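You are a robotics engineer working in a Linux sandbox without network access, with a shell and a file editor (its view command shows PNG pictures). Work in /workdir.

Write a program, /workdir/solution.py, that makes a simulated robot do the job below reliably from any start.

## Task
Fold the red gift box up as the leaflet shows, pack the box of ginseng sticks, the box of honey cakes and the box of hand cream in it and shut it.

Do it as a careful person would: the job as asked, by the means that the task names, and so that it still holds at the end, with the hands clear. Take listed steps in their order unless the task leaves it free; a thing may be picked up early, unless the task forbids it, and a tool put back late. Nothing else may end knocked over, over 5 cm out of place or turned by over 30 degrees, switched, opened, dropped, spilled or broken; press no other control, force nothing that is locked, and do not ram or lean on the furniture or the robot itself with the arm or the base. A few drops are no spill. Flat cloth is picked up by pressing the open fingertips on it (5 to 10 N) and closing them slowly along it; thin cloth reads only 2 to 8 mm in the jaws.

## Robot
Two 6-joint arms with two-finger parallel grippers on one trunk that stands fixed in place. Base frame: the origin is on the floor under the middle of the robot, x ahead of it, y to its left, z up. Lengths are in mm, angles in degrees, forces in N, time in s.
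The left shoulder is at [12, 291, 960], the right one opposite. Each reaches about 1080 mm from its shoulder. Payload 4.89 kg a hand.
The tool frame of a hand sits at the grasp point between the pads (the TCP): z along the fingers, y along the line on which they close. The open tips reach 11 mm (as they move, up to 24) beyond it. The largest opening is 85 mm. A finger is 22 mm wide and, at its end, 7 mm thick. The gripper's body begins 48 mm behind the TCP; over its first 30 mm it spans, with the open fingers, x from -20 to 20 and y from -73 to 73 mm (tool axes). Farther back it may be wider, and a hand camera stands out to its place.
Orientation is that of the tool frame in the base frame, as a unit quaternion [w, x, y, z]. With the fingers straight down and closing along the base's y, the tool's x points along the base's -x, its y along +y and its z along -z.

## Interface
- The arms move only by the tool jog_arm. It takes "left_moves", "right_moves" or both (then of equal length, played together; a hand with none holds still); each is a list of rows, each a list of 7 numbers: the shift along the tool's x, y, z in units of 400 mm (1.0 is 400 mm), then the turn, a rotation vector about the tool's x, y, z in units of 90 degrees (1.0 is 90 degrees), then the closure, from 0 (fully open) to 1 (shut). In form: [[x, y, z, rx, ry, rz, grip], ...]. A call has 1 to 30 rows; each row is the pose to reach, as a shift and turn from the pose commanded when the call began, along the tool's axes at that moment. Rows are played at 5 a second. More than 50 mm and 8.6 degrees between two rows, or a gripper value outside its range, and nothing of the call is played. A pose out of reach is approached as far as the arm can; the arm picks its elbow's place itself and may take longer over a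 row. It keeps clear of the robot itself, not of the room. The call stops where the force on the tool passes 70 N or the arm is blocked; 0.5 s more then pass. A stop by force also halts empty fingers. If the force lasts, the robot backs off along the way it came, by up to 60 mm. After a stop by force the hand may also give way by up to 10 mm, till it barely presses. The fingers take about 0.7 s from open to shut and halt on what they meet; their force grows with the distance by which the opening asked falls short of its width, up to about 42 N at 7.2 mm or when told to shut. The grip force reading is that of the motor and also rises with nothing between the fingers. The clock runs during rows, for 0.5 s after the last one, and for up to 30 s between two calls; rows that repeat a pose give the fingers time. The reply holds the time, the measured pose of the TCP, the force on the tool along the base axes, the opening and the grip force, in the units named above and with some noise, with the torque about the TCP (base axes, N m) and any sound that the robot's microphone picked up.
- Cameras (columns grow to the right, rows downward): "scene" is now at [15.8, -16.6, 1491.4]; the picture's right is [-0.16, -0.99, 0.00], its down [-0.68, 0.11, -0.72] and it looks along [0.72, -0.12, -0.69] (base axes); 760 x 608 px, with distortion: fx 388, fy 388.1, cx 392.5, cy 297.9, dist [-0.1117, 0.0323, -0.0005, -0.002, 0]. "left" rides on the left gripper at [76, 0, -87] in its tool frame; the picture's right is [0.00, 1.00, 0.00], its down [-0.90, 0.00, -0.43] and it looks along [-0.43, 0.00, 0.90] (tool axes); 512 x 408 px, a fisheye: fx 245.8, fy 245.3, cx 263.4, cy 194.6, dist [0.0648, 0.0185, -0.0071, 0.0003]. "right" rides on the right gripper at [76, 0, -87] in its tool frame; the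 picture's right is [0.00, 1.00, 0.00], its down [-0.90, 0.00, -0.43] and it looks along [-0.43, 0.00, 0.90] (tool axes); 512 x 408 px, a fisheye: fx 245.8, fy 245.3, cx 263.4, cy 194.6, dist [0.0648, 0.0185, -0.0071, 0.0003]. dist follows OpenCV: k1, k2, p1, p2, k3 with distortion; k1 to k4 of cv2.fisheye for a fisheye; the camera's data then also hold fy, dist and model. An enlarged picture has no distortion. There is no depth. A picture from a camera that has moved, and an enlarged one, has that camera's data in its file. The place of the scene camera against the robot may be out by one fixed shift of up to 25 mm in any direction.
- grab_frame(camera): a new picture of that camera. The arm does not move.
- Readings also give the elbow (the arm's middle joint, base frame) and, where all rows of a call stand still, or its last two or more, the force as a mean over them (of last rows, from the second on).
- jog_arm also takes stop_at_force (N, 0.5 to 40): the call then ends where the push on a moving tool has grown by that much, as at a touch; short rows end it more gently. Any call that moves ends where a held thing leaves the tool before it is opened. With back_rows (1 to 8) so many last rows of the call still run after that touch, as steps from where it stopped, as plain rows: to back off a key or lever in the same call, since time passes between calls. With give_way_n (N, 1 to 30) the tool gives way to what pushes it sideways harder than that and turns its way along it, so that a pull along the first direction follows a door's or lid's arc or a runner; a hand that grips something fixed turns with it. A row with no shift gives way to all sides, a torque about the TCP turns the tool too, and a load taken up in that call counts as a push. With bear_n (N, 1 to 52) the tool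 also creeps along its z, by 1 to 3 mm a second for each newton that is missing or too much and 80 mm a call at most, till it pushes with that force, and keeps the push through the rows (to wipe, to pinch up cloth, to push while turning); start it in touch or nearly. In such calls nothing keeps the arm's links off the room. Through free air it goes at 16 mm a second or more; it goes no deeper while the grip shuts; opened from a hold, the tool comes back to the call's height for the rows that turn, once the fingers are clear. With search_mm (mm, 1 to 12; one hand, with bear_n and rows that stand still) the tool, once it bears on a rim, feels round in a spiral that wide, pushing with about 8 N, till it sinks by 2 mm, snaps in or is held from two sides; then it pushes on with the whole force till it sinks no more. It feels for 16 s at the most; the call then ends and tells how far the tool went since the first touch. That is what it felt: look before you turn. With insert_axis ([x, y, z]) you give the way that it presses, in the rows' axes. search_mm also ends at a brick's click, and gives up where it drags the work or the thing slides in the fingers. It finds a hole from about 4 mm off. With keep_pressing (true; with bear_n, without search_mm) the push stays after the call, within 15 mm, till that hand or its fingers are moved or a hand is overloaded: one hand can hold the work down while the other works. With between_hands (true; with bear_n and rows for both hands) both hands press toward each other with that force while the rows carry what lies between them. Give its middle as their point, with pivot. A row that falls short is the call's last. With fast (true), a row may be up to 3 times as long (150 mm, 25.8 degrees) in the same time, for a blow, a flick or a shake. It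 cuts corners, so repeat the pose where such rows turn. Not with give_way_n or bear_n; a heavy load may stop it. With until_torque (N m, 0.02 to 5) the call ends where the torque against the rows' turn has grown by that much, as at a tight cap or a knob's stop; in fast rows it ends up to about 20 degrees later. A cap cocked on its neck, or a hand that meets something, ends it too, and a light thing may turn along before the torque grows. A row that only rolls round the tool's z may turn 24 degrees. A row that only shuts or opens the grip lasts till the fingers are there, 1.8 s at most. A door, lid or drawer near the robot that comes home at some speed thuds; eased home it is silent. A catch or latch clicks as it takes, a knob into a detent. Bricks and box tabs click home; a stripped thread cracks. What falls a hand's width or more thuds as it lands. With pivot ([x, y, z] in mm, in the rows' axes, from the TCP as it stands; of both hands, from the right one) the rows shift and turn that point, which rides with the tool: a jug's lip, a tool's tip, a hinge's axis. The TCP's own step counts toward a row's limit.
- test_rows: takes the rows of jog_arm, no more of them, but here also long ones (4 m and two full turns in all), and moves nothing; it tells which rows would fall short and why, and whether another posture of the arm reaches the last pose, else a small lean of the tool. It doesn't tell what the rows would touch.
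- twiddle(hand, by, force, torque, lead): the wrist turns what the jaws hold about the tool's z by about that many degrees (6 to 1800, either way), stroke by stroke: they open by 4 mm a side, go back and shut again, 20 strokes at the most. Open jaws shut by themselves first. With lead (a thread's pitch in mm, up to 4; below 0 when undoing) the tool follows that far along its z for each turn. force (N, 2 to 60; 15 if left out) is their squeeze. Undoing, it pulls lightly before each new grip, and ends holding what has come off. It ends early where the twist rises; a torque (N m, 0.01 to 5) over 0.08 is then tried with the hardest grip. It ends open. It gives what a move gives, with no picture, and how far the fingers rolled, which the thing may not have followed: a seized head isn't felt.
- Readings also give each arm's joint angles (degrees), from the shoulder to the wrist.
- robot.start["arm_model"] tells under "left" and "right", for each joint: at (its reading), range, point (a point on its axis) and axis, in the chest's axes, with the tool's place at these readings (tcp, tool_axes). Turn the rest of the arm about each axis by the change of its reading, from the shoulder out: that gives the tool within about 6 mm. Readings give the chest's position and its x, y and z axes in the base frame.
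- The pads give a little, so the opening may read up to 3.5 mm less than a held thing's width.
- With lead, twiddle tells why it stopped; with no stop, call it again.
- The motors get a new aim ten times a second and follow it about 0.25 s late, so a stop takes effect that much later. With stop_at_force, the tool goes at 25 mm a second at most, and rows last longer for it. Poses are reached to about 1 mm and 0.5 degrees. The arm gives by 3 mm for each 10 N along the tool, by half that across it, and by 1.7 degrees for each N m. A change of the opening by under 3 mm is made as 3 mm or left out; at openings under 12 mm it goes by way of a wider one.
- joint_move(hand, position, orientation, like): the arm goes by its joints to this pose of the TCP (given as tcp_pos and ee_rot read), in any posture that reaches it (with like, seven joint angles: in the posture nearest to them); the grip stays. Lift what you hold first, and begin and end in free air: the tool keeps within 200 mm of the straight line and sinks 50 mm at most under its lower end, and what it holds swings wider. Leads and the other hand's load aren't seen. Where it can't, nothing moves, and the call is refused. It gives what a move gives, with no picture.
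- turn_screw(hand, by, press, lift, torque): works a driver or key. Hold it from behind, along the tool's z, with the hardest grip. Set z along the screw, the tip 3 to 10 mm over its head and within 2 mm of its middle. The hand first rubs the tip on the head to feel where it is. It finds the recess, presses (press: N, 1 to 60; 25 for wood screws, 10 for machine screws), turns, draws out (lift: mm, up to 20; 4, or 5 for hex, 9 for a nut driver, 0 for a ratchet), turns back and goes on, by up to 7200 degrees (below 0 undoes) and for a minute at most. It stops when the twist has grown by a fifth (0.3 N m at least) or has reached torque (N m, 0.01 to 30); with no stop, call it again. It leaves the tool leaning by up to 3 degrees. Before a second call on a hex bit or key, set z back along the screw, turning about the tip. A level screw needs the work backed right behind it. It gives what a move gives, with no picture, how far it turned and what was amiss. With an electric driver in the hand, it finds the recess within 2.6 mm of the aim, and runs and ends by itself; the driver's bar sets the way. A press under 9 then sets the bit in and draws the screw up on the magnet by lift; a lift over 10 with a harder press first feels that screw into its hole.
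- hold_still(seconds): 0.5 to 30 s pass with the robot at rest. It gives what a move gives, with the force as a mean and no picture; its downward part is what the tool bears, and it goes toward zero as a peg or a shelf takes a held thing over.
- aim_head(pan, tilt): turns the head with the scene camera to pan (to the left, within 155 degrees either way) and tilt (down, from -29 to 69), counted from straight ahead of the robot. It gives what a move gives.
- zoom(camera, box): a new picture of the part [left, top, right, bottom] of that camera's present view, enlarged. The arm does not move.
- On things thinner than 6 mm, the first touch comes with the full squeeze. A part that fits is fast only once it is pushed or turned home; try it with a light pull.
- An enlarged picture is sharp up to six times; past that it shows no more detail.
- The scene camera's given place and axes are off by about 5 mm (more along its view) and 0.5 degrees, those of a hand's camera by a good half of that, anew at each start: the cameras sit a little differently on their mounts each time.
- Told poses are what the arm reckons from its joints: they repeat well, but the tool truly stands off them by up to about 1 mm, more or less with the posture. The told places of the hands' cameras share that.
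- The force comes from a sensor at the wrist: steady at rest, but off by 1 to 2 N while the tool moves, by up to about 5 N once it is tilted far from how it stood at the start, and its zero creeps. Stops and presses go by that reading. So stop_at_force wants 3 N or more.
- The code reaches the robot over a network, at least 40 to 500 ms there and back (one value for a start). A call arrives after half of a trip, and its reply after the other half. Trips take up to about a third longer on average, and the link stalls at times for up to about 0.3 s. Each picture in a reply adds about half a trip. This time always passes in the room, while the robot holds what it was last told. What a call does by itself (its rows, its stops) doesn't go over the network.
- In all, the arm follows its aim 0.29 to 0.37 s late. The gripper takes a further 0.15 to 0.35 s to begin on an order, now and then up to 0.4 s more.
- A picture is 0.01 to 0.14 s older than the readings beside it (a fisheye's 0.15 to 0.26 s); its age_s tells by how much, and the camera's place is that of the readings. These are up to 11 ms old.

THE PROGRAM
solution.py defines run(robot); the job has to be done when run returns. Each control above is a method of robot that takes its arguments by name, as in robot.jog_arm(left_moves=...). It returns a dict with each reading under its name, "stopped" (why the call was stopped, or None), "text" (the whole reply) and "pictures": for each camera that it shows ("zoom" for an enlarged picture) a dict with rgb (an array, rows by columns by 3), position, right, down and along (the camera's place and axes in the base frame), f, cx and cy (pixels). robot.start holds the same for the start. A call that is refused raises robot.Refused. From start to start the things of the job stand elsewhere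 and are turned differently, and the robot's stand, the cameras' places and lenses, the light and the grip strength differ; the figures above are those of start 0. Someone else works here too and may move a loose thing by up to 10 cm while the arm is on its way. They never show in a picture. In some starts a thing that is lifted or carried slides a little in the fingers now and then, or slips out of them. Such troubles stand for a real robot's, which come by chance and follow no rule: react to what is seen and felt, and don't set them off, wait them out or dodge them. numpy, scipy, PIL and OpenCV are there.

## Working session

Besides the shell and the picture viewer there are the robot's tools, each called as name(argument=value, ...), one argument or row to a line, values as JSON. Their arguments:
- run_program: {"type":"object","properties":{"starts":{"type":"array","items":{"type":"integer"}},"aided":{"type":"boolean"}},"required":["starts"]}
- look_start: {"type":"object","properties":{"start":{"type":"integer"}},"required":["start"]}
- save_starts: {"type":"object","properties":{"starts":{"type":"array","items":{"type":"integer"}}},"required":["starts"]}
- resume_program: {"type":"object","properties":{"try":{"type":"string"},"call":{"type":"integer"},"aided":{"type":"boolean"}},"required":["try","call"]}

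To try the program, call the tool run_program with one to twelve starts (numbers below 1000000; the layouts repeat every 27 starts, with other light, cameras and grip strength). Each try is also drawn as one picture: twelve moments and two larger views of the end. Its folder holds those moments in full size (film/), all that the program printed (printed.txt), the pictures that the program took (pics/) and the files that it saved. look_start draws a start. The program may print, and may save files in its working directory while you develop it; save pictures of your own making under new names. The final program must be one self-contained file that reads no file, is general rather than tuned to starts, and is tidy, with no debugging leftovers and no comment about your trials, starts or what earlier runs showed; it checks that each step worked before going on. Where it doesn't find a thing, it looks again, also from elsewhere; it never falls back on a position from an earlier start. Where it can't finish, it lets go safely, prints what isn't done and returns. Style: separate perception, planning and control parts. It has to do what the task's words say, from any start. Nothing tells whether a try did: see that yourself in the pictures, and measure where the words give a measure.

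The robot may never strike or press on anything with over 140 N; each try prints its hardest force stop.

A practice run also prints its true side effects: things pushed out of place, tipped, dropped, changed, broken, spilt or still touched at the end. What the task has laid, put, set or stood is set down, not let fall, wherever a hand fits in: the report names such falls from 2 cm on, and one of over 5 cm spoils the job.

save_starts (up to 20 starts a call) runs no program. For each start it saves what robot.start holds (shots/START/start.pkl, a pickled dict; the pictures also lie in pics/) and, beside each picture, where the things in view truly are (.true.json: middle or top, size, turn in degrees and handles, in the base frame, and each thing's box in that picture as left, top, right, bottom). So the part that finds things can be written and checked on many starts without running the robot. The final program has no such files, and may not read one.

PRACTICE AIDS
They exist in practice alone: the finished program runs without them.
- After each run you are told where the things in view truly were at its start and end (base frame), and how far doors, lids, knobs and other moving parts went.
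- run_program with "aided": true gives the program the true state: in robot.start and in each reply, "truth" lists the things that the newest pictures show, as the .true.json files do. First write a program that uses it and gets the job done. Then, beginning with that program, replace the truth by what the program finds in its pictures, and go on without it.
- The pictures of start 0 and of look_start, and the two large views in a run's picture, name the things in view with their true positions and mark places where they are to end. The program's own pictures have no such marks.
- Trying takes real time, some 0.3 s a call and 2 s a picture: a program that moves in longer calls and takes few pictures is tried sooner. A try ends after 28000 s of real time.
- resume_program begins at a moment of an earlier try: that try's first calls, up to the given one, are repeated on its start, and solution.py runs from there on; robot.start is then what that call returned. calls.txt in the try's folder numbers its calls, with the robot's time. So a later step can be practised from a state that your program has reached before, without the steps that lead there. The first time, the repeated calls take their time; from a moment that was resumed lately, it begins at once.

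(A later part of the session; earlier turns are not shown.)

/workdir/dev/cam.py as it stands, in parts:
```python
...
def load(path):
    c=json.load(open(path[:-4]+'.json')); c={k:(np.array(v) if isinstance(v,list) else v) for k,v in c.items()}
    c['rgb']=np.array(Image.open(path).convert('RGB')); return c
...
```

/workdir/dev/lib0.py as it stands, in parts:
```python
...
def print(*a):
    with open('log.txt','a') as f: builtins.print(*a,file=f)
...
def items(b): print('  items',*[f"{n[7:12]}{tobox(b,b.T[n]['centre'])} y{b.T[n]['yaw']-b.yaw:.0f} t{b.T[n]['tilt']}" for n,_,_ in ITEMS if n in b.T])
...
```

```bash
cd /workdir && for r in 016 020 030 031 032 035 036; do d=$(ls -d runs/${r}_*); echo "=== $d"; cut -c1-210 $d/log.txt | head -70; done | head -330
```

```text
=== runs/016_start0
#2 down l tip[579.8  33.2  -0.3] F[-1.2  1.   2.7] gap0.0 |  box[716. -73.   1.] y-13 t0 
#2 down r tip[ 853.1 -178.9   -0. ] F[-0.2 -0.7  2. ] gap0.0 |  box[716. -73.   1.] y-13 t0 
(array([664.1, -45.2]), np.float64(-13.037802912363102))
#3 slid l tip[528.   60.5  -0.3] F[ 1.8 -1.2  2.9] gap0.0 |  box[666. -46.   1.] y-13 t0 
#3 slid r tip[ 801.  -151.7   -0. ] F[ 1.8 -1.1  2.5] gap0.0 |  box[666. -46.   1.] y-13 t0 
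(array([611.8, -17.3]), np.float64(-13.037802912363102))
#4 slid l tip[475.5  88.7  -0.2] F[ 1.1 -1.9  3.6] gap0.0 |  box[614. -18.   2.] y-14 t0 
#4 slid r tip[ 748.4 -123.5   -0.1] F[ 1.9 -1.7  3.1] gap0.0 |  box[614. -18.   2.] y-14 t0 
(array([570.,   5.]), np.float64(-16.621402711510473))
#5 slid l tip[439.6 119.3  -0.1] F[-2.5 -0.9  3.9] gap0.0 |  box[569.   4.   1.] y-16 t0 
#5 slid r tip[ 699.6 -109.    -0.1] F[1.3 1.8 3.5] gap0.0 |  box[569.   4.   1.] y-16 t0 
(array([570.,   5.]), np.float64(-34.539401707247336))
#6 slid l tip[481.5 153.9  -0.1] F[-0.6 -0.8  2.7] gap0.0 |  box[570.   5.   1.] y-34 t0 
#6 slid r tip[ 658.9 -143.8   -0. ] F[1.6 1.  3.7] gap0.0 |  box[570.   5.   1.] y-34 t0 
(array([570.,   5.]), np.float64(-52.45740070298419))
#7 slid l tip[531.7 173.5  -0.4] F[-1.6  0.3  2.9] gap0.0 |  box[571.   6.   1.] y-52 t0 
#7 slid r tip[ 608.3 -163.6   -0.1] F[1.6 0.5 3.1] gap0.0 |  box[571.   6.   1.] y-52 t0 
(array([573.2,  16.8]), -70.35714285714286)
#8 slid l tip[588.5 189.   -0.5] F[-1.4  0.2  2.6] gap0.0 |  box[573.  17.   2.] y-69 t0 
#8 slid r tip[ 557.9 -156.    -0.1] F[ 0.3 -2.9  3.2] gap0.0 |  box[573.  17.   2.] y-69 t0 
(array([583.9,  56.1]), -88.21428571428572)
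#9 slid l tip[650.9 214.9  -0.1] F[-1.7  0.3  2.7] gap0.0 |  box[580.  55.   2.] y-87 t0 
#9 slid r tip[ 516.4 -103.7   -0.3] F[ 0.3 -2.2  2.9] gap0.0 |  box[580.  55.   2.] y-87 t0 
(array([585.,  60.]), -90.0)
#10 slid l tip[657.1 217.   -0.3] F[-1.   0.4  2.9] gap0.0 |  box[581.  60.   2.] y-89 t0 
#10 slid r tip[512.6 -97.2  -0. ] F[ 0.8 -2.8  3. ] gap0.0 |  box[581.  60.   2.] y-89 t0 
frame [581.3  60.  725. ] -89.13761154569896 13
#15 hold l tip[5.6 5.2 4.5] F[ 0.2 -3.6 16.1] gap71.6 |  box[ 0.  -0.3  1. ] y0 t0 
#17 push r tip[114.9 210.3   3.2] F[ 3.4  7.7 -0.3] gap40.8 |  box[ 0.  -0.3  1. ] y0 t0 
#18 a10 r tip[115.8 206.2  33. ] F[ 3.6  4.7 -0.8] gap40.4 | B=7 L=6 rw=2 box[ 0.  -0.3  1. ] y0 t0 
#19 a20 r tip[114.7 197.9  62. ] F[-0.   4.4 -0.4] gap40.4 | B=12 L=10 rw=10 box[ 0.  -0.3  1. ] y0 t0 
#20 a30 r tip[114.8 183.8  88.6] F[-0.3 -0.3 -0.5] gap40.0 | B=1 L=-1 box[ 0.  -0.3  1. ] y0 t0 
#21 a40 r tip[115.9 166.8 113.5] F[-0.3 -0.2 -0.5] gap40.0 | B=1 L=-1 box[ 0.  -0.3  1. ] y0 t0 
#22 a88 r tip[117.5  45.3 160.6] F[-0.7  0.2  0. ] gap40.0 | B=1 L=-1 box[ 0.  -0.3  1. ] y0 t0 
#24 a40 r tip[113.9 170.6  99.3] F[-0.5 -0.4 -0.1] gap40.0 | B=1 L=-1 box[ 0.  -0.3  1. ] y0 t0 
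#25  l tip[ 5.   5.  10.7] F[ 0.3  0.1 -0.1] gap70.0 | B=1 L=-1 box[ 0.  -0.3  1. ] y0 t0 stopped in row 3 (left hand): the held thing left the tool; the commanded pose is now the measured one
#28 hold l tip[-205.1    1.1    3.6] F[ 1.1 -1.9 16.8] gap71.6 | B=1 L=-1 box[ 0.  -0.3  2. ] y0 t0 
#29 a90 r tip[118.3  40.7 161.6] F[-0.6  0.1 -0.1] gap40.0 | B=1 box[ 0.  -0.3  2. ] y0 t0 
#30 a120 r tip[118.3 -38.6 141.7] F[-0.5 -0.1 -0.4] gap40.0 |  box[ 0.  -0.3  2. ] y0 t0 
#31 a140 r tip[118.4 -80.  106.8] F[-0.2 -0.4 -0.1] gap40.0 |  box[ 0.  -0.3  2. ] y0 t0 
#32 a155 r tip[ 119.  -103.3   72.9] F[-0.2 -0.5  0. ] gap40.0 |  box[ 0.  -0.3  2. ] y0 t0 
#34 a110 r tip[118.7 -13.4 152.4] F[-1.1 -0.8 -0.1] gap40.0 |  box[ 0.  -0.3  2. ] y0 t0 
#35 a90 r tip[118.1  40.2 161.4] F[-0.4 -0.6  0.1] gap40.0 | B=1 box[ 0.  -0.3  2. ] y0 t0 
#36 a75 r tip[116.6  83.4 155.5] F[-1.  -0.5  0. ] gap40.0 | B=1 box[ 0.  -0.3  2. ] y0 t0 
#37 off r tip[245.7  84.1 235.5] F[-0.4 -0.3 -0.3] gap40.0 | B=1 L=-1 box[ 0.  -0.3  2. ] y0 t0 
#38  l tip[-205.3    0.3   10.9] F[0.1 0.2 0.2] gap70.0 | B=1 L=-1 box[ 0.  -0.3  1. ] y0 t0 stopped in row 3 (left hand): the held thing left the tool; the commanded pose is now the measured one
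=== runs/020_start0
#5 hold l tip[15.7 21.5  4.7] F[-1.1 -2.4 27.9] gap85.6 |  box[ 0.  -0.3  1. ] y0 t0 
#8 push5.6 r tip[  26.  -114.8    2.6] F[-0.  -7.1  4.1] gap37.2 |  box[ 0.  -0.3  1. ] y0 t0 
#9 push9.6 r tip[  26.  -113.4    2.5] F[  0.3 -13.3   3. ] gap38.0 |  box[0.  0.7 1. ] y0 t0 
#10 a21 r tip[  26.  -108.9   25.6] F[  0.1 -12.1  -0.4] gap38.0 | F=18 box[0.  1.7 1. ] y0 t0 
#11 a42 r tip[ 26.1 -96.3  48.7] F[  2.4 -12.7   5.2] gap38.0 | F=38 box[0.  1.7 1. ] y0 t0 
#12 free r tip[  26.3 -124.    89.6] F[-0.7 -0.2 -0.2] gap36.4 | F=16 box[0.  1.7 1. ] y0 t0 
#19 hold l tip[ -19.1 -111.4    2.2] F[-0.6 -2.4 14. ] gap60.8 | B=-1 F=6 box[-0.  -1.3  8. ] y0 t6 
[('right lid wing', [772.0, -52.0, 753.0])]
=== runs/030_start0
#9 hold l tip[ -20.4 -111.9    2.6] F[ 0.1  0.1 11.3] gap60.8 | B=-1 F=6 box[-0. -3.  8.] y0 t6 
#10 under r tip[117.5 196.6  27. ] F[-1.1  0.   3.2] gap51.2 | B=-1 F=6 box[-0. -3.  8.] y0 t6 
#18 hold l tip[-3.1  1.8  8.5] F[-7.5  1.  20.6] gap85.2 | B=4 F=11 L=1 rw=8 box[-0. -4.  1.] y0 t0 
#20 a20 r tip[ 91.4 181.2  70.3] F[-1.2  0.7 -2.5] gap51.6 | B=15 F=11 L=6 rw=16 box[-0. -3.  1.] y0 t0 
#21 a102 r tip[ 99.   10.7 119.8] F[-2.   0.9  1.5] gap51.6 | B=96 F=11 L=7 rw=5 box[-0. -3.  1.] y0 t0 
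#22 wait r tip[ 99.1  10.9 119.8] F[-1.4  1.1  0.9] gap51.6 | B=97 F=11 L=6 rw=5 box[-0. -3.  1.] y0 t0 
#23 a42 r tip[ 90.7 146.1 110.3] F[-2.4 -0.7  0.5] gap51.2 | B=47 F=11 L=1 rw=4 box[-0. -4.  1.] y0 t0 
#24 off r tip[181.7 146.2 129.8] F[-2.4 -0.3  0.5] gap51.2 | B=47 F=11 L=1 rw=4 box[-0. -4.  1.] y0 t0 
#31 hold l tip[-49.7  29.2   1.6] F[-1.  -1.8 25.5] gap72.8 | B=47 F=11 L=1 rw=4 box[-0. -4.  1.] y0 t0 
#33 under r tip[  56.5 -111.9   19.8] F[-2.  -1.   0.3] gap31.6 | B=47 F=16 L=1 box[0. 1. 1.] y0 t0 
#34 f96 r tip[ 62.4 -42.6  69.9] F[-2.5 -3.5 -1.2] gap29.2 | B=47 F=93 L=1 box[1. 1. 1.] y1 t0 
#35 f155 r tip[61.4  7.1 43.3] F[  0.5 -10.8  12.3] gap29.6 | B=47 F=147 lfe=-27 L=1 rfe=-27 box[1. 2. 1.] y1 t0 
#36 wait r tip[61.2  9.  40.6] F[-0.4 -6.9  7. ] gap29.6 | B=47 F=150 lfe=-41 L=1 rfe=-41 box[1. 2. 1.] y1 t0 
#37 f78 r tip[ 65.3 -49.4  75.8] F[-2.3  0.2  0.9] gap54.4 | B=47 F=89 lfe=-21 L=1 rfe=-21 box[1. 2. 1.] y1 t0 
#38 off r tip[215.6 -49.7 165.6] F[-2.1  0.1  0.6] gap54.4 | B=47 F=89 lfe=-21 L=1 rfe=-21 box[1. 2. 1.] y1 t0 
calls 38
#39  l tip[-50.8  31.1   3.5] F[0.3 0.3 0. ] gap80.0 | B=46 F=89 lfe=-21 L=1 rfe=-21 box[2. 1. 2.] y1 t0 stopped in row 3 (left hand): the held thing left the tool; the commanded pose is now the measured one
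#44 hold l tip[-195.1    0.5    4.4] F[ 1.6 -2.4 26. ] gap86.0 | F=89 lfe=-21 rfe=-21 box[2. 1. 2.] y1 t0 
#46 behind r tip[122.2 168.4  64.5] F[-1.8 -0.7  0. ] gap0.0 | B=46 lfe=-21 L=1 rw=4 box[0. 0. 2.] y0 t0 
#47 a100 r tip[ 95.2  52.1 121.8] F[-1.   0.6  0.5] gap0.0 | lfe=-21 li=1 lt=-1 L=3 rw=5 box[0. 0. 2.] y0 t0 
#48 a136 r tip[61.8 23.6 52.4] F[-0.2  0.   1.7] gap0.0 | B=133 lfe=-21 li=1 lt=-1 L=2 rfe=-21 rw=4 box[0. 0. 2.] y0 t0 
#49 a157 r tip[58.2 11.6 40.3] F[ 9.1  8.2 18.2] gap0.0 | B=146 F=89 lbe=-18 li=1 lt=-1 L=1 rbe=-18 rfe=-21 rw=4 box[-0.1 -2.   1. ] y-1 t0 
#50 wait r tip[56.6  8.9 35.9] F[5.1 4.5 9.7] gap0.0 | B=150 F=81 lbe=-35 li=1 lt=-1 L=-1 rbe=-35 rfe=-21 rw=3 box[-0.1 -2.   1. ] y-1 t0 
#52 a136 r tip[61.7 23.7 51.7] F[-1.5 -0.3  0.1] gap0.0 | B=132 lbe=-17 lfe=-21 li=1 lt=-1 rbe=-17 rfe=-21 rw=3 box[-0.1 -2.   2. ] y-1 t0 
#53 a100 r tip[ 95.4  51.2 121.4] F[-2.5 -0.2  0.3] gap0.0 | B=98 lbe=-17 lfe=-21 li=1 lt=-1 rbe=-17 rw=3 box[-0.1 -2.   2. ] y-1 t0 
#54 a78 r tip[119.   98.2 121. ] F[-2.1 -1.   0.3] gap0.0 | lbe=-17 lfe=-21 li=1 lt=-1 rbe=-17 rw=3 box[-0.1 -2.   2. ] y-1 t0 
#55 off r tip[209.4  97.7 150.8] F[-1.9 -0.4  0. ] gap0.0 | B=89 F=81 lbe=-17 lfe=-21 li=1 lt=-1 rbe=-17 rw=3 box[-0.1 -2.   2. ] y-1 t0 
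calls 55
#58 ear90 r tip[100.5 -22.1  16.6] F[ 0.2 -1.5 -0.2] gap0.0 | F=88 lbe=-17 lfe=-21 li=1 lt=-1 rbe=-17 rfe=87 box[0. 2. 2.] y1 t0 
#59 ear154 r tip[ 67.4 -30.9  15.9] F[-0.8  0.5 -0.2] gap0.0 | B=89 F=83 lbe=-17 lfe=-21 li=1 lt=-1 rbe=-17 rfe=152 box[0. 2. 2.] y1 t0 
#60 wait r tip[ 67.2 -30.9  16.1] F[-1.2  0.2  0. ] gap0.0 | B=89 F=82 lbe=-17 lfe=-21 li=1 lt=-1 rbe=-17 rfe=151 box[0. 2. 2.] y1 t0 
#61 ear76 r tip[110.2 -25.3  16. ] F[-2.5 -0.2  0.3] gap0.0 | F=82 lbe=-17 lfe=-21 li=1 lt=-1 rbe=-17 rfe=89 box[0. 2. 2.] y1 t0 
#62 off r tip[200.7 -26.1  85.8] F[-2.2 -0.6 -0.2] gap0.0 | lbe=-17 lfe=-21 li=1 lt=-1 rbe=-17 rfe=89 rw=3 box[0. 2. 2.] y1 t0 
#64 ear90 r tip[101.1  25.   16.3] F[-0.7 -1.1 -0.1] gap0.0 | lbe=-17 lfe=-21 li=1 lt=-1 rbe=86 rfe=89 rw=3 box[0. 2. 2.] y1 t0 
#65 ear154 r tip[67.9 34.1 15.4] F[-0.4 -1.2  1.2] gap0.0 | B=82 lbe=-17 lfe=-21 li=1 lt=-1 rbe=145 rfe=89 rw=3 box[0. 2. 2.] y1 t0 
#66 wait r tip[67.6 34.  15.5] F[-1.  -1.2  1.1] gap0.0 | B=81 lbe=-17 lfe=-21 li=1 lt=-1 rbe=145 rfe=89 rw=3 box[0. 2. 2.] y1 t0 
#67 ear76 r tip[110.4  27.7  16.4] F[-1.8 -1.  -0.1] gap0.0 | lbe=-17 lfe=-21 li=1 lt=-1 rbe=86 rfe=89 rw=3 box[0. 2. 2.] y1 t0 
#68 off r tip[200.9  27.1  85.7] F[-2.  -0.8 -0.1] gap0.0 | lbe=-17 lfe=-21 li=1 lt=-1 rbe=86 rfe=89 rw=3 box[0. 2. 2.] y1 t0 
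#69  l tip[-196.9    0.2    7.7] F[-0.7  0.1  0.6] gap82.8 | lbe=-17 lfe=-21 li=1 lt=-1 rbe=86 rfe=89 rw=3 box[0. 2. 1.] y1 t0 stopped in row 3 (left hand): the held thing left the tool; the commanded pose is n
#76 hold r tip[89.6  0.9  2.7] F[-1.3 -1.4 27.9] gap56.4 | B=80 F=82 li=1 rbe=86 rfe=89 rw=3 box[0. 2. 1.] y1 t0 
#79 ear90 l tip[-102.3  -22.7   16.4] F[-1.1 -0.5  0.6] gap0.0 | B=80 F=89 lbe=-17 lfe=85 li=1 lt=-1 rbe=86 rfe=89 box[0. 0. 1.] y0 t0 
#80 ear154 l tip[-68.8 -32.2  16.6] F[-1.1  0.5  0.6] gap0.0 | B=80 F=84 lbe=-17 lfe=148 li=1 lt=-1 rbe=86 rfe=89 box[0. 0. 1.] y0 t0 
#81 wait l tip[-68.6 -31.9  16.8] F[-1.   0.4  0.7] gap0.0 | B=80 F=83 lbe=-17 lfe=147 li=1 lt=-1 rbe=86 rfe=89 box[0. 0. 1.] y0 t0 
#82 ear76 l tip[-111.6  -26.    16.4] F[ 0.4 -0.7  0.4] gap0.0 | B=80 F=82 lbe=-17 lfe=86 li=1 lt=-1 rbe=86 rfe=89 box[0. 0. 1.] y0 t0 
#83 off l tip[-201.4  -25.8   86.7] F[-0.1 -0.6  0.6] gap0.0 | B=80 F=82 lfe=86 li=1 lt=-1 rbe=86 rfe=89 rw=3 box[0. 0. 1.] y0 t0 
#85 ear90 l tip[-101.7   24.3   16.6] F[-1.1 -0.2  0.6] gap0.0 | B=89 F=82 lbe=86 lfe=86 li=1 lt=-1 rbe=86 rfe=89 box[0. 0. 1.] y0 t0 
#86 ear154 l tip[-68.4  32.9  16.2] F[-1.6 -0.7  0.7] gap0.0 | B=80 F=82 lbe=148 lfe=86 lt=-1 rbe=86 rfe=89 box[0. 0. 1.] y0 t0 
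#87 wait l tip[-67.9  33.1  16.6] F[-1.3 -1.   0.4] gap0.0 | B=80 F=82 lbe=148 lfe=86 lt=-1 rbe=86 rfe=89 box[0. 0. 1.] y0 t0 
#88 ear76 l tip[-111.    27.4   16.9] F[ 0.3 -0.6  0.5] gap0.0 | B=79 F=82 lbe=87 lfe=86 li=1 lt=-1 rbe=86 rfe=89 box[0. 0. 1.] y0 t0 
#89 off l tip[-200.9   27.3   86.4] F[-0.  -0.7  0.2] gap0.0 | B=79 F=82 lbe=87 li=1 lt=-1 rbe=86 rfe=89 box[0. 0. 1.] y0 t0 
calls 90
#93 push3.2 l tip[-234.6    0.5    2.5] F[-4.7 -0.1  4.9] gap36.4 | B=79 F=82 lfe=86 li=1 lt=-1 rbe=86 rfe=89 rw=3 box[0. 0. 1.] y0 t0 
#94 push5.5 l tip[-234.     0.5    2.1] F[-9.9 -0.9  4.9] gap36.8 | B=79 F=82 lfe=86 lt=-1 rbe=86 rfe=89 rw=3 box[0. 0. 1.] y0 t0 
#95 lift l tip[-216.5   -0.6   64.4] F[-0.6 -0.1 -0.1] gap36.0 | B=79 F=82 lfe=86 li=17 lo=11 lt=8 rbe=86 rfe=89 rw=3 box[0. 0. 1.] y0 t0 
#96 ramp l tip[-199.7   -1.    55.1] F[-1.4 -0.6  0.2] gap36.0 | B=79 F=82 lbe=87 lfe=86 li=17 lo=13 lt=9 rbe=86 rfe=89 box[0. 0. 1.] y0 t0 
#97 up45 l tip[-174.6   -0.6  103.2] F[-1.  -1.1  0.1] gap36.0 | B=79 F=82 lfe=86 li=16 lo=36 lt=8 rbe=86 rfe=89 box[0. 0. 1.] y0 t0 
#98 up100 l tip[-60.2   0.4 133.3] F[-1.8 -0.3  0.2] gap36.0 | B=79 F=82 lfe=90 li=17 lo=90 lt=9 rbe=86 rfe=89 box[0. 0. 1.] y0 t0 
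#100 free l tip[-230.7   -0.4  131.9] F[-0.  -0.3  0.1] gap35.6 | B=79 F=82 li=9 lt=2 rbe=86 rfe=89 rw=3 box[0. 0. 1.] y0 t0 
#101 behind l tip[-229.1    3.4   51.1] F[-0.6 -0.1  0.3] gap70.8 | B=79 F=82 lfe=86 li=9 lo=42 lt=2 rbe=86 rfe=89 rw=3 box[0. 0. 1.] y0 t0 
#102 up l tip[-117.3    3.1  104.5] F[-1.7 -0.4  0.1] gap70.8 | B=79 F=82 lbe=90 lfe=90 li=12 lo=90 lt=5 rbe=86 rfe=89 box[0. 0. 1.] y0 t0 
#103 flat l tip[-69.9   2.   72.1] F[-0.  -0.8  2.2] gap64.0 | B=79 F=82 lbe=93 lfe=90 li=26 lo=90 lt=63 rbe=86 rfe=89 box[0. 0. 1.] y0 t0 
#105 down-30 l tip[-72.4   1.6  47.4] F[-0.2  0.7  2.4] gap57.2 | B=80 F=82 lbe=93 lfe=89 li=48 lo=89 lt=70 rbe=86 rfe=89 box[0. 0. 1.] y0 t0 
#106 down-51 l tip[-78.6   1.2  34.5] F[0.2 0.4 2.2] gap43.6 | B=80 F=82 lbe=92 lfe=90 li=75 lo=90 lt=66 rbe=86 rfe=89 box[0. 0. 1.] y0 t0 
#107 down-72 l tip[-86.2   0.5  25.9] F[0.1 0.2 1. ] gap27.2 | B=80 F=82 lbe=89 lfe=89 li=99 lo=89 lt=62 rbe=86 rfe=89 box[0. 0. 1.] y0 t0 stopped in row 7 (left hand): the held thing left the tool; the command
#108 down-90 l tip[-93.2   0.3  24.1] F[2.9 1.2 4.5] gap12.4 | B=80 F=82 lbe=90 lfe=90 li=114 lo=90 lt=62 rbe=86 rfe=89 box[0. 0. 1.] y0 t0 
109
=== runs/031_start0
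#3 erect95 l tip[-79.3  68.   50.1] F[0.5 4.  0.2] gap0.0 | B=92 F=82 lbe=87 lfe=86 lw=1 lt=-1 rbe=86 rfe=89 box[-0. -1.  1.] y0 t0 
#4 erect75 l tip[-78.8  84.7  44.5] F[-0.3 -0.9  0.7] gap0.0 | B=90 F=82 lbe=87 lfe=86 lw=1 lt=-1 rbe=86 rfe=89 box[-0. -1.  1.] y0 t0 
#7 erect95 l tip[-79.5 -69.2  49.5] F[-1.2 -5.6  0.4] gap0.0 | B=90 F=92 lbe=87 lfe=86 lt=-1 rbe=86 rfe=89 rw=3 box[0. 0. 1.] y0 t0 
#8 erect75 l tip[-79.3 -84.7  43.6] F[-0.1 -0.1  0.4] gap0.0 | B=90 F=90 lbe=87 lfe=86 lt=-1 rbe=86 rfe=89 rw=3 box[0. 0. 1.] y0 t0 
#12 push3.2 l tip[-234.2    0.1    2.5] F[-6.3 -1.1  4.5] gap36.8 | B=90 F=90 lfe=86 lt=-1 rbe=86 rfe=89 rw=3 box[0. 0. 1.] y0 t0 
#13 push4.2 l tip[-234.     0.     2.5] F[-8.5 -2.4  5. ] gap37.2 | B=90 F=90 lfe=86 lt=-1 rbe=86 rfe=89 rw=3 box[0. 0. 1.] y0 t0 
#14 lift l tip[-217.3   -1.8   64.2] F[-0.4 -0.6 -0.2] gap36.0 | B=90 F=90 li=17 lw=1 lo=11 lt=9 rbe=86 rfe=89 rw=3 box[0. 0. 1.] y0 t0 
#15 ramp l tip[-199.    -1.8   54.7] F[-1.  -0.1 -0.1] gap36.4 | B=90 F=90 lbe=87 lfe=86 li=17 lo=13 lt=9 rbe=86 rfe=89 box[0. 0. 1.] y0 t0 
#16 up45 l tip[-174.    -2.1  102.3] F[-0.7 -0.8 -0.2] gap36.4 | B=90 F=90 lbe=87 lfe=86 li=16 lw=1 lo=36 lt=8 rbe=86 rfe=89 box[0. 0. 1.] y0 t0 
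#17 up100 l tip[-60.3  -1.2 132.9] F[-1.7 -0.1  0.7] gap36.4 | B=90 F=89 li=16 lw=1 lo=90 lt=10 rbe=86 rfe=89 box[0. 0. 1.] y0 t0 
#19 free l tip[-230.5   -2.7  131. ] F[ 0.4 -0.1  0.2] gap36.0 | B=89 F=89 li=9 lw=1 lt=2 rbe=86 rfe=89 rw=3 box[0. 0. 1.] y0 t0 
#20 behind l tip[-228.     1.7   49.8] F[-0.3 -0.5  0.8] gap70.0 | B=89 F=89 lfe=86 li=9 lo=42 lt=2 rbe=86 rfe=89 rw=3 box[0. 0. 1.] y0 t0 
#21 up l tip[-116.5    1.4  104. ] F[-1.4 -0.2  0.5] gap70.0 | B=89 F=89 lbe=90 lfe=90 li=13 lw=1 lo=90 lt=6 rbe=86 rfe=89 box[0. 0. 1.] y0 t0 
#22 flat l tip[-69.6   0.9  72.4] F[-0.1  0.1  2.3] gap64.0 | F=89 lbe=90 lfe=90 li=24 lw=1 lo=90 lt=63 rbe=86 rfe=89 box[0. 0. 1.] y0 t0 
#24 down-30 l tip[-71.7   0.4  47. ] F[-0.2  0.6  1.9] gap57.2 | B=89 F=89 lbe=90 lfe=90 li=23 lw=1 lo=90 lt=93 rbe=86 rfe=89 box[0. 0. 1.] y0 t0 
#25 down-51 l tip[-78.1   0.2  35.2] F[-0.5  0.2  2.8] gap42.8 | B=89 F=89 lbe=90 lfe=90 li=40 lw=1 lo=90 lt=99 rbe=86 rfe=89 box[0. 0. 1.] y0 t0 
#26 down-72 l tip[-87.    0.   26.3] F[-0.5  0.6  2.9] gap26.0 | B=89 F=89 lbe=90 lfe=90 li=62 lw=1 lo=90 lt=99 rbe=86 rfe=89 box[0. 0. 1.] y0 t0 
#27 down-90 l tip[-88.3  -0.3  26. ] F[14.4  0.6  8.2] gap24.0 | B=89 F=89 lbe=90 lfe=90 li=69 lw=1 lo=89 lt=95 rbe=86 rfe=89 box[0. 0. 1.] y0 t0 
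calls 28
#29 squeeze l tip[-95.8  -0.1  27.3] F[-5.2 -2.2 10.2] gap9.6 | B=89 F=89 lbe=90 lfe=90 li=109 lw=1 lo=90 lt=71 rbe=85 rfe=89 box[-1.  0.  1.] y0 t0 
#30 z21 l tip[-95.7  -0.   27.3] F[-6.1 -4.2 17.3] gap9.6 | B=89 F=89 lbe=90 lfe=90 li=109 lw=1 lo=90 lt=71 rbe=85 rfe=89 box[-1.  0.  1.] y0 t0 
#31 z18 l tip[-95.6   0.1  27.2] F[-7.  -6.1 24.5] gap9.6 | B=89 F=89 lbe=90 lfe=90 li=108 lw=1 lo=90 lt=72 rbe=85 rfe=89 box[-1.  0.  1.] y0 t0 
#32 z15 l tip[-95.5  -0.1  26.1] F[-7.4 -7.3 29.6] gap9.6 | B=89 F=89 lbe=90 lfe=90 li=100 lw=1 lo=90 lt=80 rbe=85 rfe=89 box[-1.  0.  1.] y0 t0  heard: click, click
#33 z12 l tip[-95.2   0.5  24.8] F[-6.9 -4.7 31.5] gap9.6 | B=89 F=89 lbe=90 lfe=90 li=100 lw=1 lo=90 lt=80 rbe=85 rfe=89 box[-1.  0.  1.] y0 t0 
#34 open l tip[-94.3  -0.3  13.5] F[-0.5  0.1  0.3] gap30.4 | B=89 F=89 lbe=90 lfe=90 li=99 lw=1 lo=90 lt=81 rbe=85 rfe=89 box[-1.  0.  1.] y0 t0 
time_s: 373.0
left_tcp_pos: [573.9, 152.2, 762.1]
left_ee_rot: [0.052, -0.017, 0.998, -0.001]
left_contact_force: [0.1, 0.5, 0.3]
left_mean force: [0.22, 0.24, 0.02]
left_moment: [-0.08, 0.02, 0.0]
left_finger_gap: 30.4
left_gripper_force: 0.0
left_joint angles: [14.8, 32.2, 0.0, 114.5, 152.5, 91.5, 16.7]
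left_elbow: [277.0, 355.1, 1320.0]
right_tcp_pos: [578.3, -31.1, 747.8]
right_ee_rot: [0.057, -0.003, 0.998, -0.01]
right_contact_force: [-1.7, 0.6, 27.8]
right_mean force: [-1.93, 0.45, 28.2]
right_moment: [-0.2, 0.02, -0.05]
right_finger_gap: 56.4
right_gripper_force: 8.9
right_joint angles: [26.4, 39.9, 0.0, 101.8, 146.9, 93.9, 25.9]
right_elbow: [300.8, -292.8, 1286.0]
left joints allow a turn about the tool's z of: [190.0, -150.0]
chest position: [-0.4, 0.0, 960.1]
chest axes: [[1.0, 0.0, 0.0005], [0.0, 1.0, 0.0], [-0.0005, 0.0, 1.0]]
head pan, tilt: [-9.3, 43.5]
#36  l tip[-219.6  -20.7  148.7] F[ 0.1 -0.4  0.2] gap30.4 | B=89 F=89 lw=1 lo=90 lt=81 rbe=85 rfe=89 rw=3 box[-1.  0.  1.] y0 t0 
=== runs/032_start0
#8 hold l tip[-91.9  -0.9   9.9] F[-0.1 -2.8 30.3] gap54.4 | B=89 F=89 lbe=90 lfe=90 li=86 lw=1 lo=90 lt=94 rw=3 box[0. 0. 2.] y0 t0 
#12 push3.2 r tip[234.5  -0.    2.4] F[ 4.5 -2.2  1.9] gap36.4 | B=89 F=89 lbe=90 lfe=90 li=86 lw=1 lo=90 lt=94 rbe=85 box[0. 0. 2.] y0 t0 
#13 push5.1 r tip[234.1   0.1   2.3] F[ 7.7 -2.3  2.1] gap36.8 | B=89 F=89 lbe=90 lfe=90 li=86 lw=1 lo=90 lt=94 rbe=85 box[0. 0. 2.] y0 t0 
#14 lift r tip[216.3  -1.6  64.4] F[-0.3 -0.5 -0.4] gap36.0 | B=89 F=89 lbe=90 lfe=90 li=86 lw=1 lo=90 lt=94 ri=8 rw=3 ro=14 rt=9 box[0. 0. 2.] y0 t0 
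#15 ramp r tip[199.   -1.2  55.4] F[-0.1 -0.5 -0.1] gap36.0 | B=89 F=89 lbe=90 lfe=90 li=86 lw=1 lo=90 lt=94 rbe=85 ri=8 ro=16 rt=9 box[0. 0. 2.] y0 t0 
#16 up45 r tip[174.   -1.  102.6] F[-0.8 -1.1 -0.8] gap36.0 | B=89 F=89 lbe=90 lfe=90 li=86 lw=1 lo=90 lt=94 ri=7 rw=3 ro=39 rt=8 box[0. 0. 3.] y0 t1 
#17 up100 r tip[ 59.7  -1.3 132.6] F[ 1.5 -0.5  0.6] gap36.0 | B=89 F=89 lbe=90 lfe=90 li=86 lo=90 lt=94 ri=11 rw=3 ro=90 rt=14 box[0. 0. 3.] y0 t1 
#19 free r tip[229.9  -1.3 131.7] F[-1.5 -1.1  0.3] gap36.0 | B=89 F=89 lbe=90 lfe=90 li=86 lw=1 lo=90 lt=94 ri=1 rw=3 rt=1 box[0. 0. 1.] y0 t0 
#20 behind r tip[228.1   2.8  50.6] F[-1.8 -0.6  0.3] gap70.0 | B=89 F=89 lbe=90 lfe=90 li=86 lw=1 lo=90 lt=94 rbe=86 ri=1 ro=42 rt=1 box[0. 0. 2.] y0 t0 
#21 up r tip[116.4   2.3 104. ] F[ 0.4 -0.2  0. ] gap69.6 | F=89 lbe=90 lfe=90 li=86 lo=90 lt=94 rbe=90 rfe=90 ri=8 rw=3 ro=90 rt=9 box[0. 0. 2.] y0 t0 
#22 flat r tip[69.2  0.9 71.2] F[-1.1 -0.1  0.8] gap64.0 | F=89 lbe=90 lfe=90 li=86 lo=90 lt=94 rbe=90 rfe=90 ri=13 rw=3 ro=90 rt=76 box[0. 0. 1.] y0 t0 
#24 down-30 r tip[71.8  0.3 46.9] F[-1.1 -1.5  1.7] gap57.6 | lbe=90 lfe=90 li=86 lo=90 lt=94 rbe=90 rfe=90 ri=16 rw=3 ro=90 rt=100 box[0. 0. 1.] y0 t0 
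#25 down-51 r tip[77.6  0.1 34.1] F[-1.  -0.2  2. ] gap43.2 | F=89 lbe=90 lfe=90 li=86 lo=90 lt=94 rbe=90 rfe=90 ri=39 ro=90 rt=100 box[0. 0. 1.] y0 t0 
#26 down-72 r tip[85.9  0.5 24.7] F[-1.1 -1.1  0.7] gap27.2 | F=89 lbe=90 lfe=90 li=86 lo=90 lt=94 rbe=90 rfe=90 ri=61 ro=90 rt=99 box[0. 0. 2.] y0 t0 stopped in row 7 (right hand): the held thing left the tool
#27 down-90 r tip[92.8  0.7 26.8] F[-2.9  0.3  6.8] gap14.4 | lbe=90 lfe=90 li=86 lo=90 lt=93 rbe=90 rfe=90 ri=103 rw=3 ro=90 rt=72 box[0. 0. 1.] y0 t0 
calls 28
#29 squeeze r tip[94.3  0.6 26.9] F[-0.7  0.   3.9] gap9.2 | lbe=90 lfe=90 li=86 lo=90 lt=93 rbe=90 rfe=90 ri=110 rw=3 ro=90 rt=70 box[0. 0. 2.] y0 t0 
#30 open r tip[95.5  0.1 21.2] F[-0.1 -1.4  0.5] gap40.0 | F=89 lbe=90 lfe=90 li=86 lo=90 lt=93 rbe=90 rfe=90 ri=100 ro=90 rt=79 box[0. 0. 2.] y0 t0 
#31 above r tip[95.6 -0.4 81.8] F[-0.1 -1.   0.3] gap0.0 | lbe=90 lfe=90 li=86 lo=90 lt=93 rbe=90 rfe=90 ri=100 rw=3 ro=90 rt=80 box[-1.  0.  2.] y0 t0 
#32 z77 r tip[95.3 -0.1 79.1] F[-0.  -3.  10.3] gap0.0 | lbe=90 lfe=90 li=86 lo=90 lt=93 rbe=90 rfe=90 ri=99 rw=3 ro=90 rt=80 box[-1.  0.  1.] y0 t0  heard: click, click
#33 z75 r tip[95.2 -0.1 79. ] F[-0.6 -3.5 15.1] gap0.0 | lbe=90 lfe=90 li=86 lo=90 lt=93 rbe=90 rfe=90 ri=99 rw=3 ro=90 rt=80 box[-1.  0.  1.] y0 t0 
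#34 z73 r tip[95.3 -0.  79. ] F[-0.5 -4.2 17.3] gap0.0 | lbe=90 lfe=90 li=86 lo=90 lt=93 rbe=90 rfe=90 ri=99 rw=3 ro=90 rt=80 box[-1.  0.  1.] y0 t0 
#35 z71 r tip[94.4 -0.3 78.7] F[-0.2 -5.1 21.5] gap0.0 | lbe=90 lfe=90 li=86 lo=90 lt=93 rbe=90 rfe=90 ri=92 rw=3 ro=90 rt=87 box[-1.  0.  1.] y0 t0 
#36 z69 r tip[94.3 -0.3 78.5] F[ 0.4 -5.8 26.1] gap0.0 | lbe=90 lfe=90 li=86 lo=90 lt=93 rbe=90 rfe=90 ri=90 rw=3 ro=90 rt=90 box[-1.  0.  1.] y0 t0 
#37 z67 r tip[94.2 -0.2 78.3] F[ 0.9 -6.6 30. ] gap0.0 | lbe=90 lfe=90 li=86 lo=90 lt=93 rbe=90 rfe=90 ri=89 rw=3 ro=90 rt=92 box[-1.  0.  1.] y0 t0 
#42  l tip[-219.2  -16.2  162.3] F[-0.8 -0.1  0.1] gap54.4 | lfe=90 li=86 lw=1 lo=90 lt=93 rbe=90 rfe=90 ri=88 rw=3 ro=90 rt=91 box[-1.  0.  1.] y0 t0 
=== runs/035_start0
  items ginse[-5.1 -1.8 11. ] y2 t0 honey[-3.1 -2.9 28. ] y0 t0 hand [341.2 458.4  12. ] y48 t0
#7 at r tip[310.5 425.5   9.7] F[-0.8 -0.9  1.5] gap64.0 | B=89 F=89 li=86 lw=1 lo=90 lt=93 rw=3 rt=91 box[0. 0. 1.] y0 t0 
#9 grip r tip[310.8 425.4   9.5] F[-0.5 -0.8  0.1] gap41.2 | B=89 F=89 li=86 lw=1 lo=90 lt=93 rw=3 rt=91 box[0. 0. 1.] y0 t0 
  items ginse[-5.1 -1.8 11. ] y2 t0 honey[-3.1 -2.9 28. ] y0 t0 hand [341.2 458.4  12. ] y48 t0
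#12 lift r tip[291.2 402.9  59.5] F[-0.9 -1.3 -0.8] gap41.2 | B=89 F=89 li=86 lw=1 lo=90 lt=93 rbe=90 rw=3 box[0. 0. 1.] y0 t0 
  items ginse[-5.1 -1.8 11. ] y2 t0 honey[-3.1 -2.9 28. ] y0 t0 hand [321.4 436.   62. ] y48 t0
beta 10 63.19930328276578
  items ginse[-5.1 -1.8 11. ] y2 t0 honey[-3.1 -2.9 28. ] y0 t0 hand [  0.6 -12.  138. ] y0 t11
#16 near r tip[-44.6  -6.3  82.6] F[ 0.1 -1.3 -0.6] gap41.2 | B=89 F=89 li=86 lw=1 lo=90 lt=93 rfe=90 ri=88 rt=91 box[0. 0. 1.] y0 t0 
#17 down r tip[-44.4  -4.5  62.6] F[ 0.  -1.9 -0.9] gap41.2 | B=89 F=89 li=86 lw=1 lo=90 lt=93 rfe=90 ri=88 ro=90 rt=91 box[0. 0. 1.] y0 t0 
  items ginse[-5.1 -1.8 11. ] y2 t0 honey[-3.1 -2.9 28. ] y0 t0 hand [ 0.8 -5.  58. ] y1 t11
#20 open r tip[-43.9  -5.   62.3] F[ 0.1 -1.5 -0.3] gap48.0 | B=89 F=89 lfe=90 li=86 lw=1 lo=90 lt=93 rfe=90 ri=88 rt=91 box[0. 0. 1.] y0 t0 
  items ginse[-5.1 -1.8 11. ] y2 t0 honey[-3.1 -2.9 28. ] y0 t0 hand [-1.1 -4.  45. ] y0 t0
  items ginse[-5.1 -1.8 11. ] y2 t0 honey[-3.1 -2.9 28. ] y0 t0 hand [-1.1 -4.  45. ] y0 t0
#24  r tip[219.5 -20.2 148.9] F[-0.4 -1.6 -0.8] gap48.0 | F=89 lw=1 lt=93 rbe=90 rfe=90 ri=88 rw=3 ro=90 rt=91 box[0. 0. 1.] y0 t0 
=== runs/036_start0
#7 pinch l tip[-95.2 -25.7  59.9] F[-1.2 -2.1  8.5] gap9.6 | B=89 F=89 lfe=90 li=87 lw=1 lo=90 lt=93 rw=3 ro=90 rt=91 box[0. 0. 2.] y0 t0 
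#10 w30 r tip[129.3  71.5 128.8] F[ 0.   0.2 -0.9] gap57.2 | F=89 lfe=90 li=87 lw=1 lo=90 lt=93 rbe=90 ri=88 rw=21 ro=90 rt=91 box[0. 0. 2.] y0 t0 
#11 w90 r tip[ 94.2  39.5 128.6] F[-0.  -0.1  0. ] gap50.0 | F=89 lfe=90 li=87 lw=1 lo=90 lt=93 rbe=90 ri=88 rw=89 ro=90 rt=91 box[0. 1. 2.] y0 t0 
#12 w130 r tip[ 63.1  41.1 129.6] F[-0.8 -1.2 -0.1] gap39.6 | F=89 lfe=90 li=87 lw=1 lo=90 lt=93 rbe=90 ri=88 rw=128 rt=91 box[0. 1. 1.] y0 t0 
#13 w163 r tip[ 47.7  51.8 129.4] F[-0.4 -1.  -0.5] gap16.8 | F=89 lfe=90 li=87 lw=1 lo=90 lt=93 rbe=90 rw=162 rt=91 box[-1.  1.  1.] y0 t0 
#14 wait r tip[ 47.4  52.  129.5] F[-1.5 -0.8 -0.5] gap16.8 | F=89 lfe=90 li=87 lw=1 lo=90 lt=93 rbe=90 rw=162 rt=91 box[-1.  1.  1.] y0 t0 
#16 w84 r tip[ 99.5  43.8 129.3] F[-2.4 -1.8  0.1] gap52.8 | F=89 lfe=90 li=87 lw=1 lo=90 lt=93 rbe=90 ri=89 rw=96 ro=90 rt=91 box[-1.  1.  1.] y0 t0 
#17 off r tip[259.9 -19.9 169.7] F[-0.4 -1.3 -0.4] gap52.8 | B=90 F=89 lfe=90 li=87 lw=1 lo=90 lt=93 ri=89 rw=96 rt=91 box[-1.  1.  2.] y0 t0 
#25 pinch r tip[ 94.5 -27.1  59.8] F[-0.3 -1.4  6.4] gap9.6 | B=90 F=90 lw=1 lt=92 rbe=90 rfe=90 ri=89 rw=96 ro=90 rt=91 box[-1.  1.  1.] y0 t0 
#28 w30 l tip[-129.4   72.8  129.9] F[-1.6  0.7  0. ] gap56.4 | F=90 li=87 lw=18 lo=90 lt=92 rbe=90 rfe=90 ri=89 rw=96 ro=90 rt=91 box[0. 0. 2.] y0 t0 
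#29 w90 l tip[-94.6  40.2 129.4] F[-1.3  0.   0. ] gap50.0 | F=90 li=87 lw=88 lo=90 lt=92 rbe=90 rfe=90 ri=89 rw=96 ro=90 rt=91 box[0. 0. 2.] y0 t0 
#30 w130 l tip[-63.8  41.9 129.4] F[-1.9 -0.9  0.8] gap40.0 | F=90 li=87 lw=129 lt=92 rbe=90 rfe=90 ri=89 rw=96 ro=90 rt=91 box[0. 1. 1.] y0 t0 
#31 w163 l tip[-47.3  52.6 129.2] F[-2.  -1.2  0.4] gap16.8 | F=90 lw=162 lt=92 rbe=90 rfe=90 ri=89 rw=96 ro=90 rt=91 box[1. 1. 1.] y0 t0 
#32 wait l tip[-47.3  52.7 129.2] F[-1.5 -0.6  0.4] gap16.8 | F=90 lw=162 lt=92 rbe=90 rfe=90 ri=89 rw=96 ro=90 rt=91 box[1. 1. 1.] y0 t0 
#34 w84 l tip[-99.6  43.5 129.4] F[ 0.4 -1.   0.1] gap52.8 | F=90 li=87 lw=96 lo=90 lt=92 rbe=90 rfe=90 ri=89 rw=96 ro=90 rt=91 box[0. 1. 2.] y0 t0 
#35 off l tip[-260.5  -19.7  170.8] F[-0.1 -0.3  0.3] gap52.8 | B=90 F=90 lw=96 lt=92 rbe=90 rfe=90 ri=89 rw=96 ro=90 rt=91 box[0. 1. 1.] y0 t0 
#38 fork l tip[-25.   59.2 225.1] F[-0.6 -0.2  0.6] gap6.8 | B=90 F=90 lw=96 rbe=90 rfe=90 ri=89 rw=96 ro=90 rt=91 box[0. 1. 1.] y0 t0 
#39 T30 l tip[-25.1  41.5 223.6] F[-0.9 -2.2  4.9] gap8.8 | B=90 F=90 lw=96 L=5 rbe=90 rfe=90 ri=89 rw=96 ro=90 rt=91 T=14 box[0. 1. 1.] y0 t0 
#40 T84 l tip[-25.9  23.6 197.2] F[ 0.7 -1.6  2.2] gap7.2 | F=90 lw=96 lt=92 L=8 rbe=90 rfe=90 ri=89 rw=96 ro=90 rt=91 T=68 box[0. 1. 2.] y0 t0 stopped in row 12 (left hand): the held thing left the tool; the c
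#41 wait l tip[-25.9  23.9 196.7] F[-0.4 -1.3  2.3] gap6.8 | F=90 lw=96 lt=92 L=8 rbe=90 rfe=90 ri=89 rw=96 ro=90 rt=91 T=68 box[0. 1. 1.] y0 t0 
#43 T42 l tip[-24.4  37.3 215.2] F[-0.5 -0.5  0.1] gap6.8 | B=91 F=90 lw=96 L=2 rbe=90 rfe=90 ri=89 rw=96 ro=90 rt=91 T=36 box[0. 1. 2.] y0 t0 
#46 off l tip[-24.9  -1.1 257. ] F[-0.3 -0.5 -0.2] gap35.6 | B=91 F=90 lw=96 L=2 rbe=90 rfe=90 ri=89 rw=96 ro=90 rt=91 T=36 box[0. 1. 2.] y0 t0 
calls 50
#52 T75 l tip[  0.2  61.4 204.1] F[-0.1  0.   3.2] gap80.8 | B=91 li=88 lw=96 lt=92 L=9 rbe=90 rfe=90 ri=89 rw=96 rt=90 T=47 box[0. 0. 1.] y0 t0 
#53 T110 l tip[  0.3  44.7 172.1] F[-1.4 -2.1  8.2] gap63.6 | B=91 F=90 li=88 lw=96 lt=92 L=12 rbe=90 ri=89 rw=96 rt=90 T=100 box[0. 0. 1.] y0 t0 
#54 L25 l tip[  0.3   3.8 146.1] F[-1.4 -2.5  5.6] gap51.6 | B=91 F=90 li=88 lw=96 lo=90 lt=92 L=33 ri=89 rw=96 rt=90 T=112 box[0. 0. 1.] y0 t0 
#55 L45 l tip[  0.2 -16.1 122.3] F[-0.9 -0.1  2.9] gap52.0 | B=91 F=90 li=88 lw=96 lt=92 L=42 rfe=90 ri=89 rw=96 rt=90 T=112 box[0. 1. 1.] y0 t0 
#57 L53 l tip[  0.2 -22.  112.2] F[ 1.1 -0.5  2.2] gap51.6 | B=91 F=90 lfe=90 li=88 lw=96 lt=92 L=50 ri=89 rw=96 rt=90 T=112 box[0. 0. 1.] y0 t0 
#58 L61 l tip[ -0.2 -26.4 100. ] F[ 1.  -0.9  3.2] gap52.0 | B=91 F=90 lfe=90 li=88 lw=96 lt=92 L=59 rfe=90 rw=96 rt=90 T=111 box[0. 1. 1.] y0 t0 
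#60 free l tip[  0.4 -48.1 109.4] F[-0.9  0.7  3.8] gap85.2 | B=91 F=88 li=88 lw=96 lt=92 L=60 rfe=90 ri=89 rw=96 rt=90 T=106 box[-0.1 -2.   1. ] y0 t0 
#61 L78 l tip[  0.2 -53.7  94. ] F[-0.  -0.1  3.5] gap85.6 | B=91 F=89 li=88 lw=96 lt=92 L=74 rfe=90 ri=89 rw=96 rt=90 T=102 box[-0.1 -2.   1. ] y0 t0 
#62 L91 l tip[  0.1 -55.6  76.9] F[-0.3 -1.1  3. ] gap85.6 | F=89 li=88 lw=96 lt=92 L=89 rfe=90 ri=89 rw=96 ro=90 rt=90 T=91 box[-0.1 -2.   1. ] y0 t0 
#63 wait l tip[  0.1 -55.7  76.7] F[-0.2 -1.1  2.5] gap85.6 | F=89 li=88 lw=96 lt=92 L=89 rfe=90 ri=89 rw=96 ro=90 rt=90 T=91 box[-0.1 -2.   1. ] y0 t0 
#67 wait l tip[-229.6  -19.1  199.5] F[ 0.2 -0.2  0.3] gap85.2 | lfe=90 li=88 lw=96 lo=90 lt=92 rbe=90 rfe=90 ri=89 rw=96 ro=90 rt=90 box[-0.1 -2.   1. ] y0 t0 
```

View /workdir/start0/pics/000_scene.png

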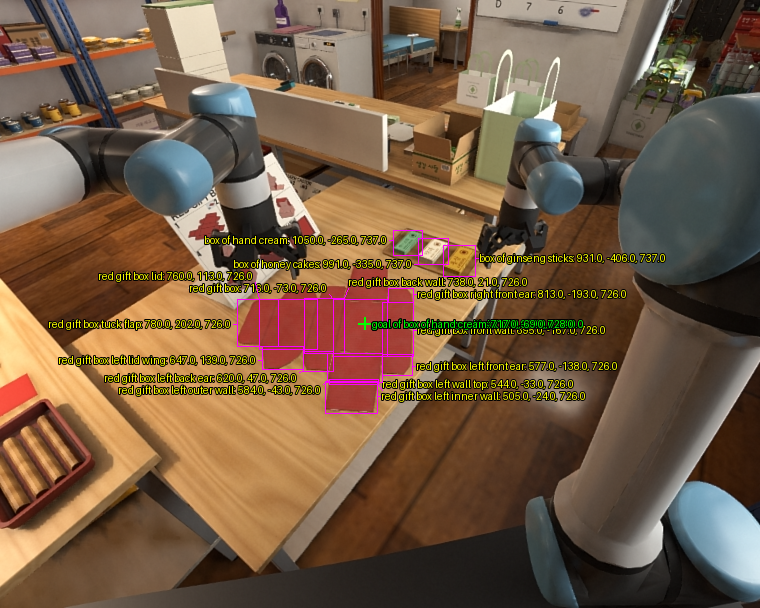

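```bash
cd /workdir && for r in 020 030 031 032 033 034 035 036; do d=$(ls -d runs/${r}_*); echo "=== $d: $(ls $d/pics | grep png | tr '\n' ' ')"; done; ls runs/036_start0 runs/036_start0/pics | head -40; python3 - <<'E'
import pickle,json
st=pickle.load(open('shots/0/start.pkl','rb'))
print(list(st.keys()))
print({k:(v if k!='rgb' else v.shape) for k,v in st['pictures']['left'].items()})
print(st['arm_model']['left'])
E
```

```text
=== runs/020_start0: 020_scene.png 021_scene.png 046_zoom.png 047_right.png 
=== runs/030_start0: 038_scene.png 061_scene.png 078_scene.png 096_scene.png 104_scene.png 105_zoom.png 111_scene.png 136_scene.png 151_zoom.png 167_zoom.png 173_zoom.png 
=== runs/031_start0: 153_zoom.png 154_scene.png 178_scene.png 179_zoom.png 184_zoom.png 193_zoom.png 
=== runs/032_start0: 195_zoom.png 196_scene.png 204_scene.png 219_scene.png 220_zoom.png 225_zoom.png 240_zoom.png 
=== runs/033_start0: 243_zoom.png 244_scene.png 247_scene.png 249_right.png 257_right.png 259_right.png 263_scene.png 264_zoom.png 268_right.png 270_scene.png 
=== runs/034_start0: 272_scene.png 273_scene.png 275_right.png 277_right.png 285_right.png 287_right.png 291_zoom.png 295_right.png 297_right.png 299_right.png 307_right.png 310_right.png 313_zoom.png 317_right.png 319_zoom.png 
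=== runs/035_start0: 297_right.png 298_scene.png 300_right.png 302_right.png 310_right.png 312_right.png 316_scene.png 317_zoom.png 321_right.png 323_zoom.png 
=== runs/036_start0: 325_zoom.png 326_scene.png 333_scene.png 340_scene.png 341_zoom.png 352_scene.png 359_zoom.png 369_zoom.png 377_scene.png 383_zoom.png 386_zoom.png 393_zoom.png 
runs/036_start0:
calls.txt
film
film.png
log.txt
pics
printed.txt
solution.py

runs/036_start0/pics:
325_zoom.json
325_zoom.png
326_scene.json
326_scene.png
333_scene.json
333_scene.png
340_scene.json
340_scene.png
341_zoom.json
341_zoom.png
352_scene.json
352_scene.png
359_zoom.json
359_zoom.png
369_zoom.json
369_zoom.png
377_scene.json
377_scene.png
383_zoom.json
383_zoom.png
386_zoom.json
386_zoom.png
393_zoom.json
393_zoom.png
['stopped', 'text', 'time_s', 'left_tcp_pos', 'left_ee_rot', 'left_contact_force', 'left_moment', 'left_finger_gap', 'left_gripper_force', 'left_joint angles', 'left_elbow', 'right_tcp_pos', 'right_ee_rot', 'right_contact_force', 'right_moment', 'right_finger_gap', 'right_gripper_force', 'right_joint angles', 'right_elbow', 'chest position', 'chest axes', 'head pan, tilt', 'pictures', 'arm_model']
{'position': array([ 476.5,   93.1, 1145.6]), 'right': array([-0.    ,  1.    , -0.0011]), 'down': array([9.030e-01, 6.000e-04, 4.296e-01]), 'along': array([ 0.4296, -0.0011, -0.903 ]), 'f': 245.8, 'cx': 263.4, 'cy': 194.6, 'fy': 245.3, 'dist': array([ 0.0648,  0.0185, -0.0071,  0.0003]), 'model': 'fisheye', 'age_s': 0.231, 'rgb': (408, 512, 3)}
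{'at': [20.48, 12.38, 0.0, 88.63, 101.0, 89.98, 20.5], 'range': [[-170.0, 170.0], [-95.0, 112.0], [0.0, 0.0], [2.0, 164.0], [-66.0, 273.0], [-170.0, 170.0], [-175.0, 175.0]], 'point': [[60.0, 420.0, 0.0], [11.7, 290.7, 0.0], [11.7, 290.7, 0.0], [142.9, 381.5, 415.1], [503.4, 246.9, 340.3], [458.9, 127.9, 340.3], [552.6, 92.9, 240.3]], 'axis': [[0.0, 0.0, -1.0], [0.3499, 0.9368, 0.0], [0.0, 0.0, 0.0], [0.3499, 0.9368, 0.0], [-0.3499, -0.9368, 0.0], [0.9368, -0.3499, -0.0001], [0.0002, 0.0003, 1.0]], 'slides': [False, False, False, False, False, False, False], 'tcp': [552.6, 92.9, 98.2], 'tool_axes': [[-1.0, -0.0003, 0.0002], [-0.0003, 1.0, -0.0003], [-0.0002, -0.0003, -1.0]]}
```

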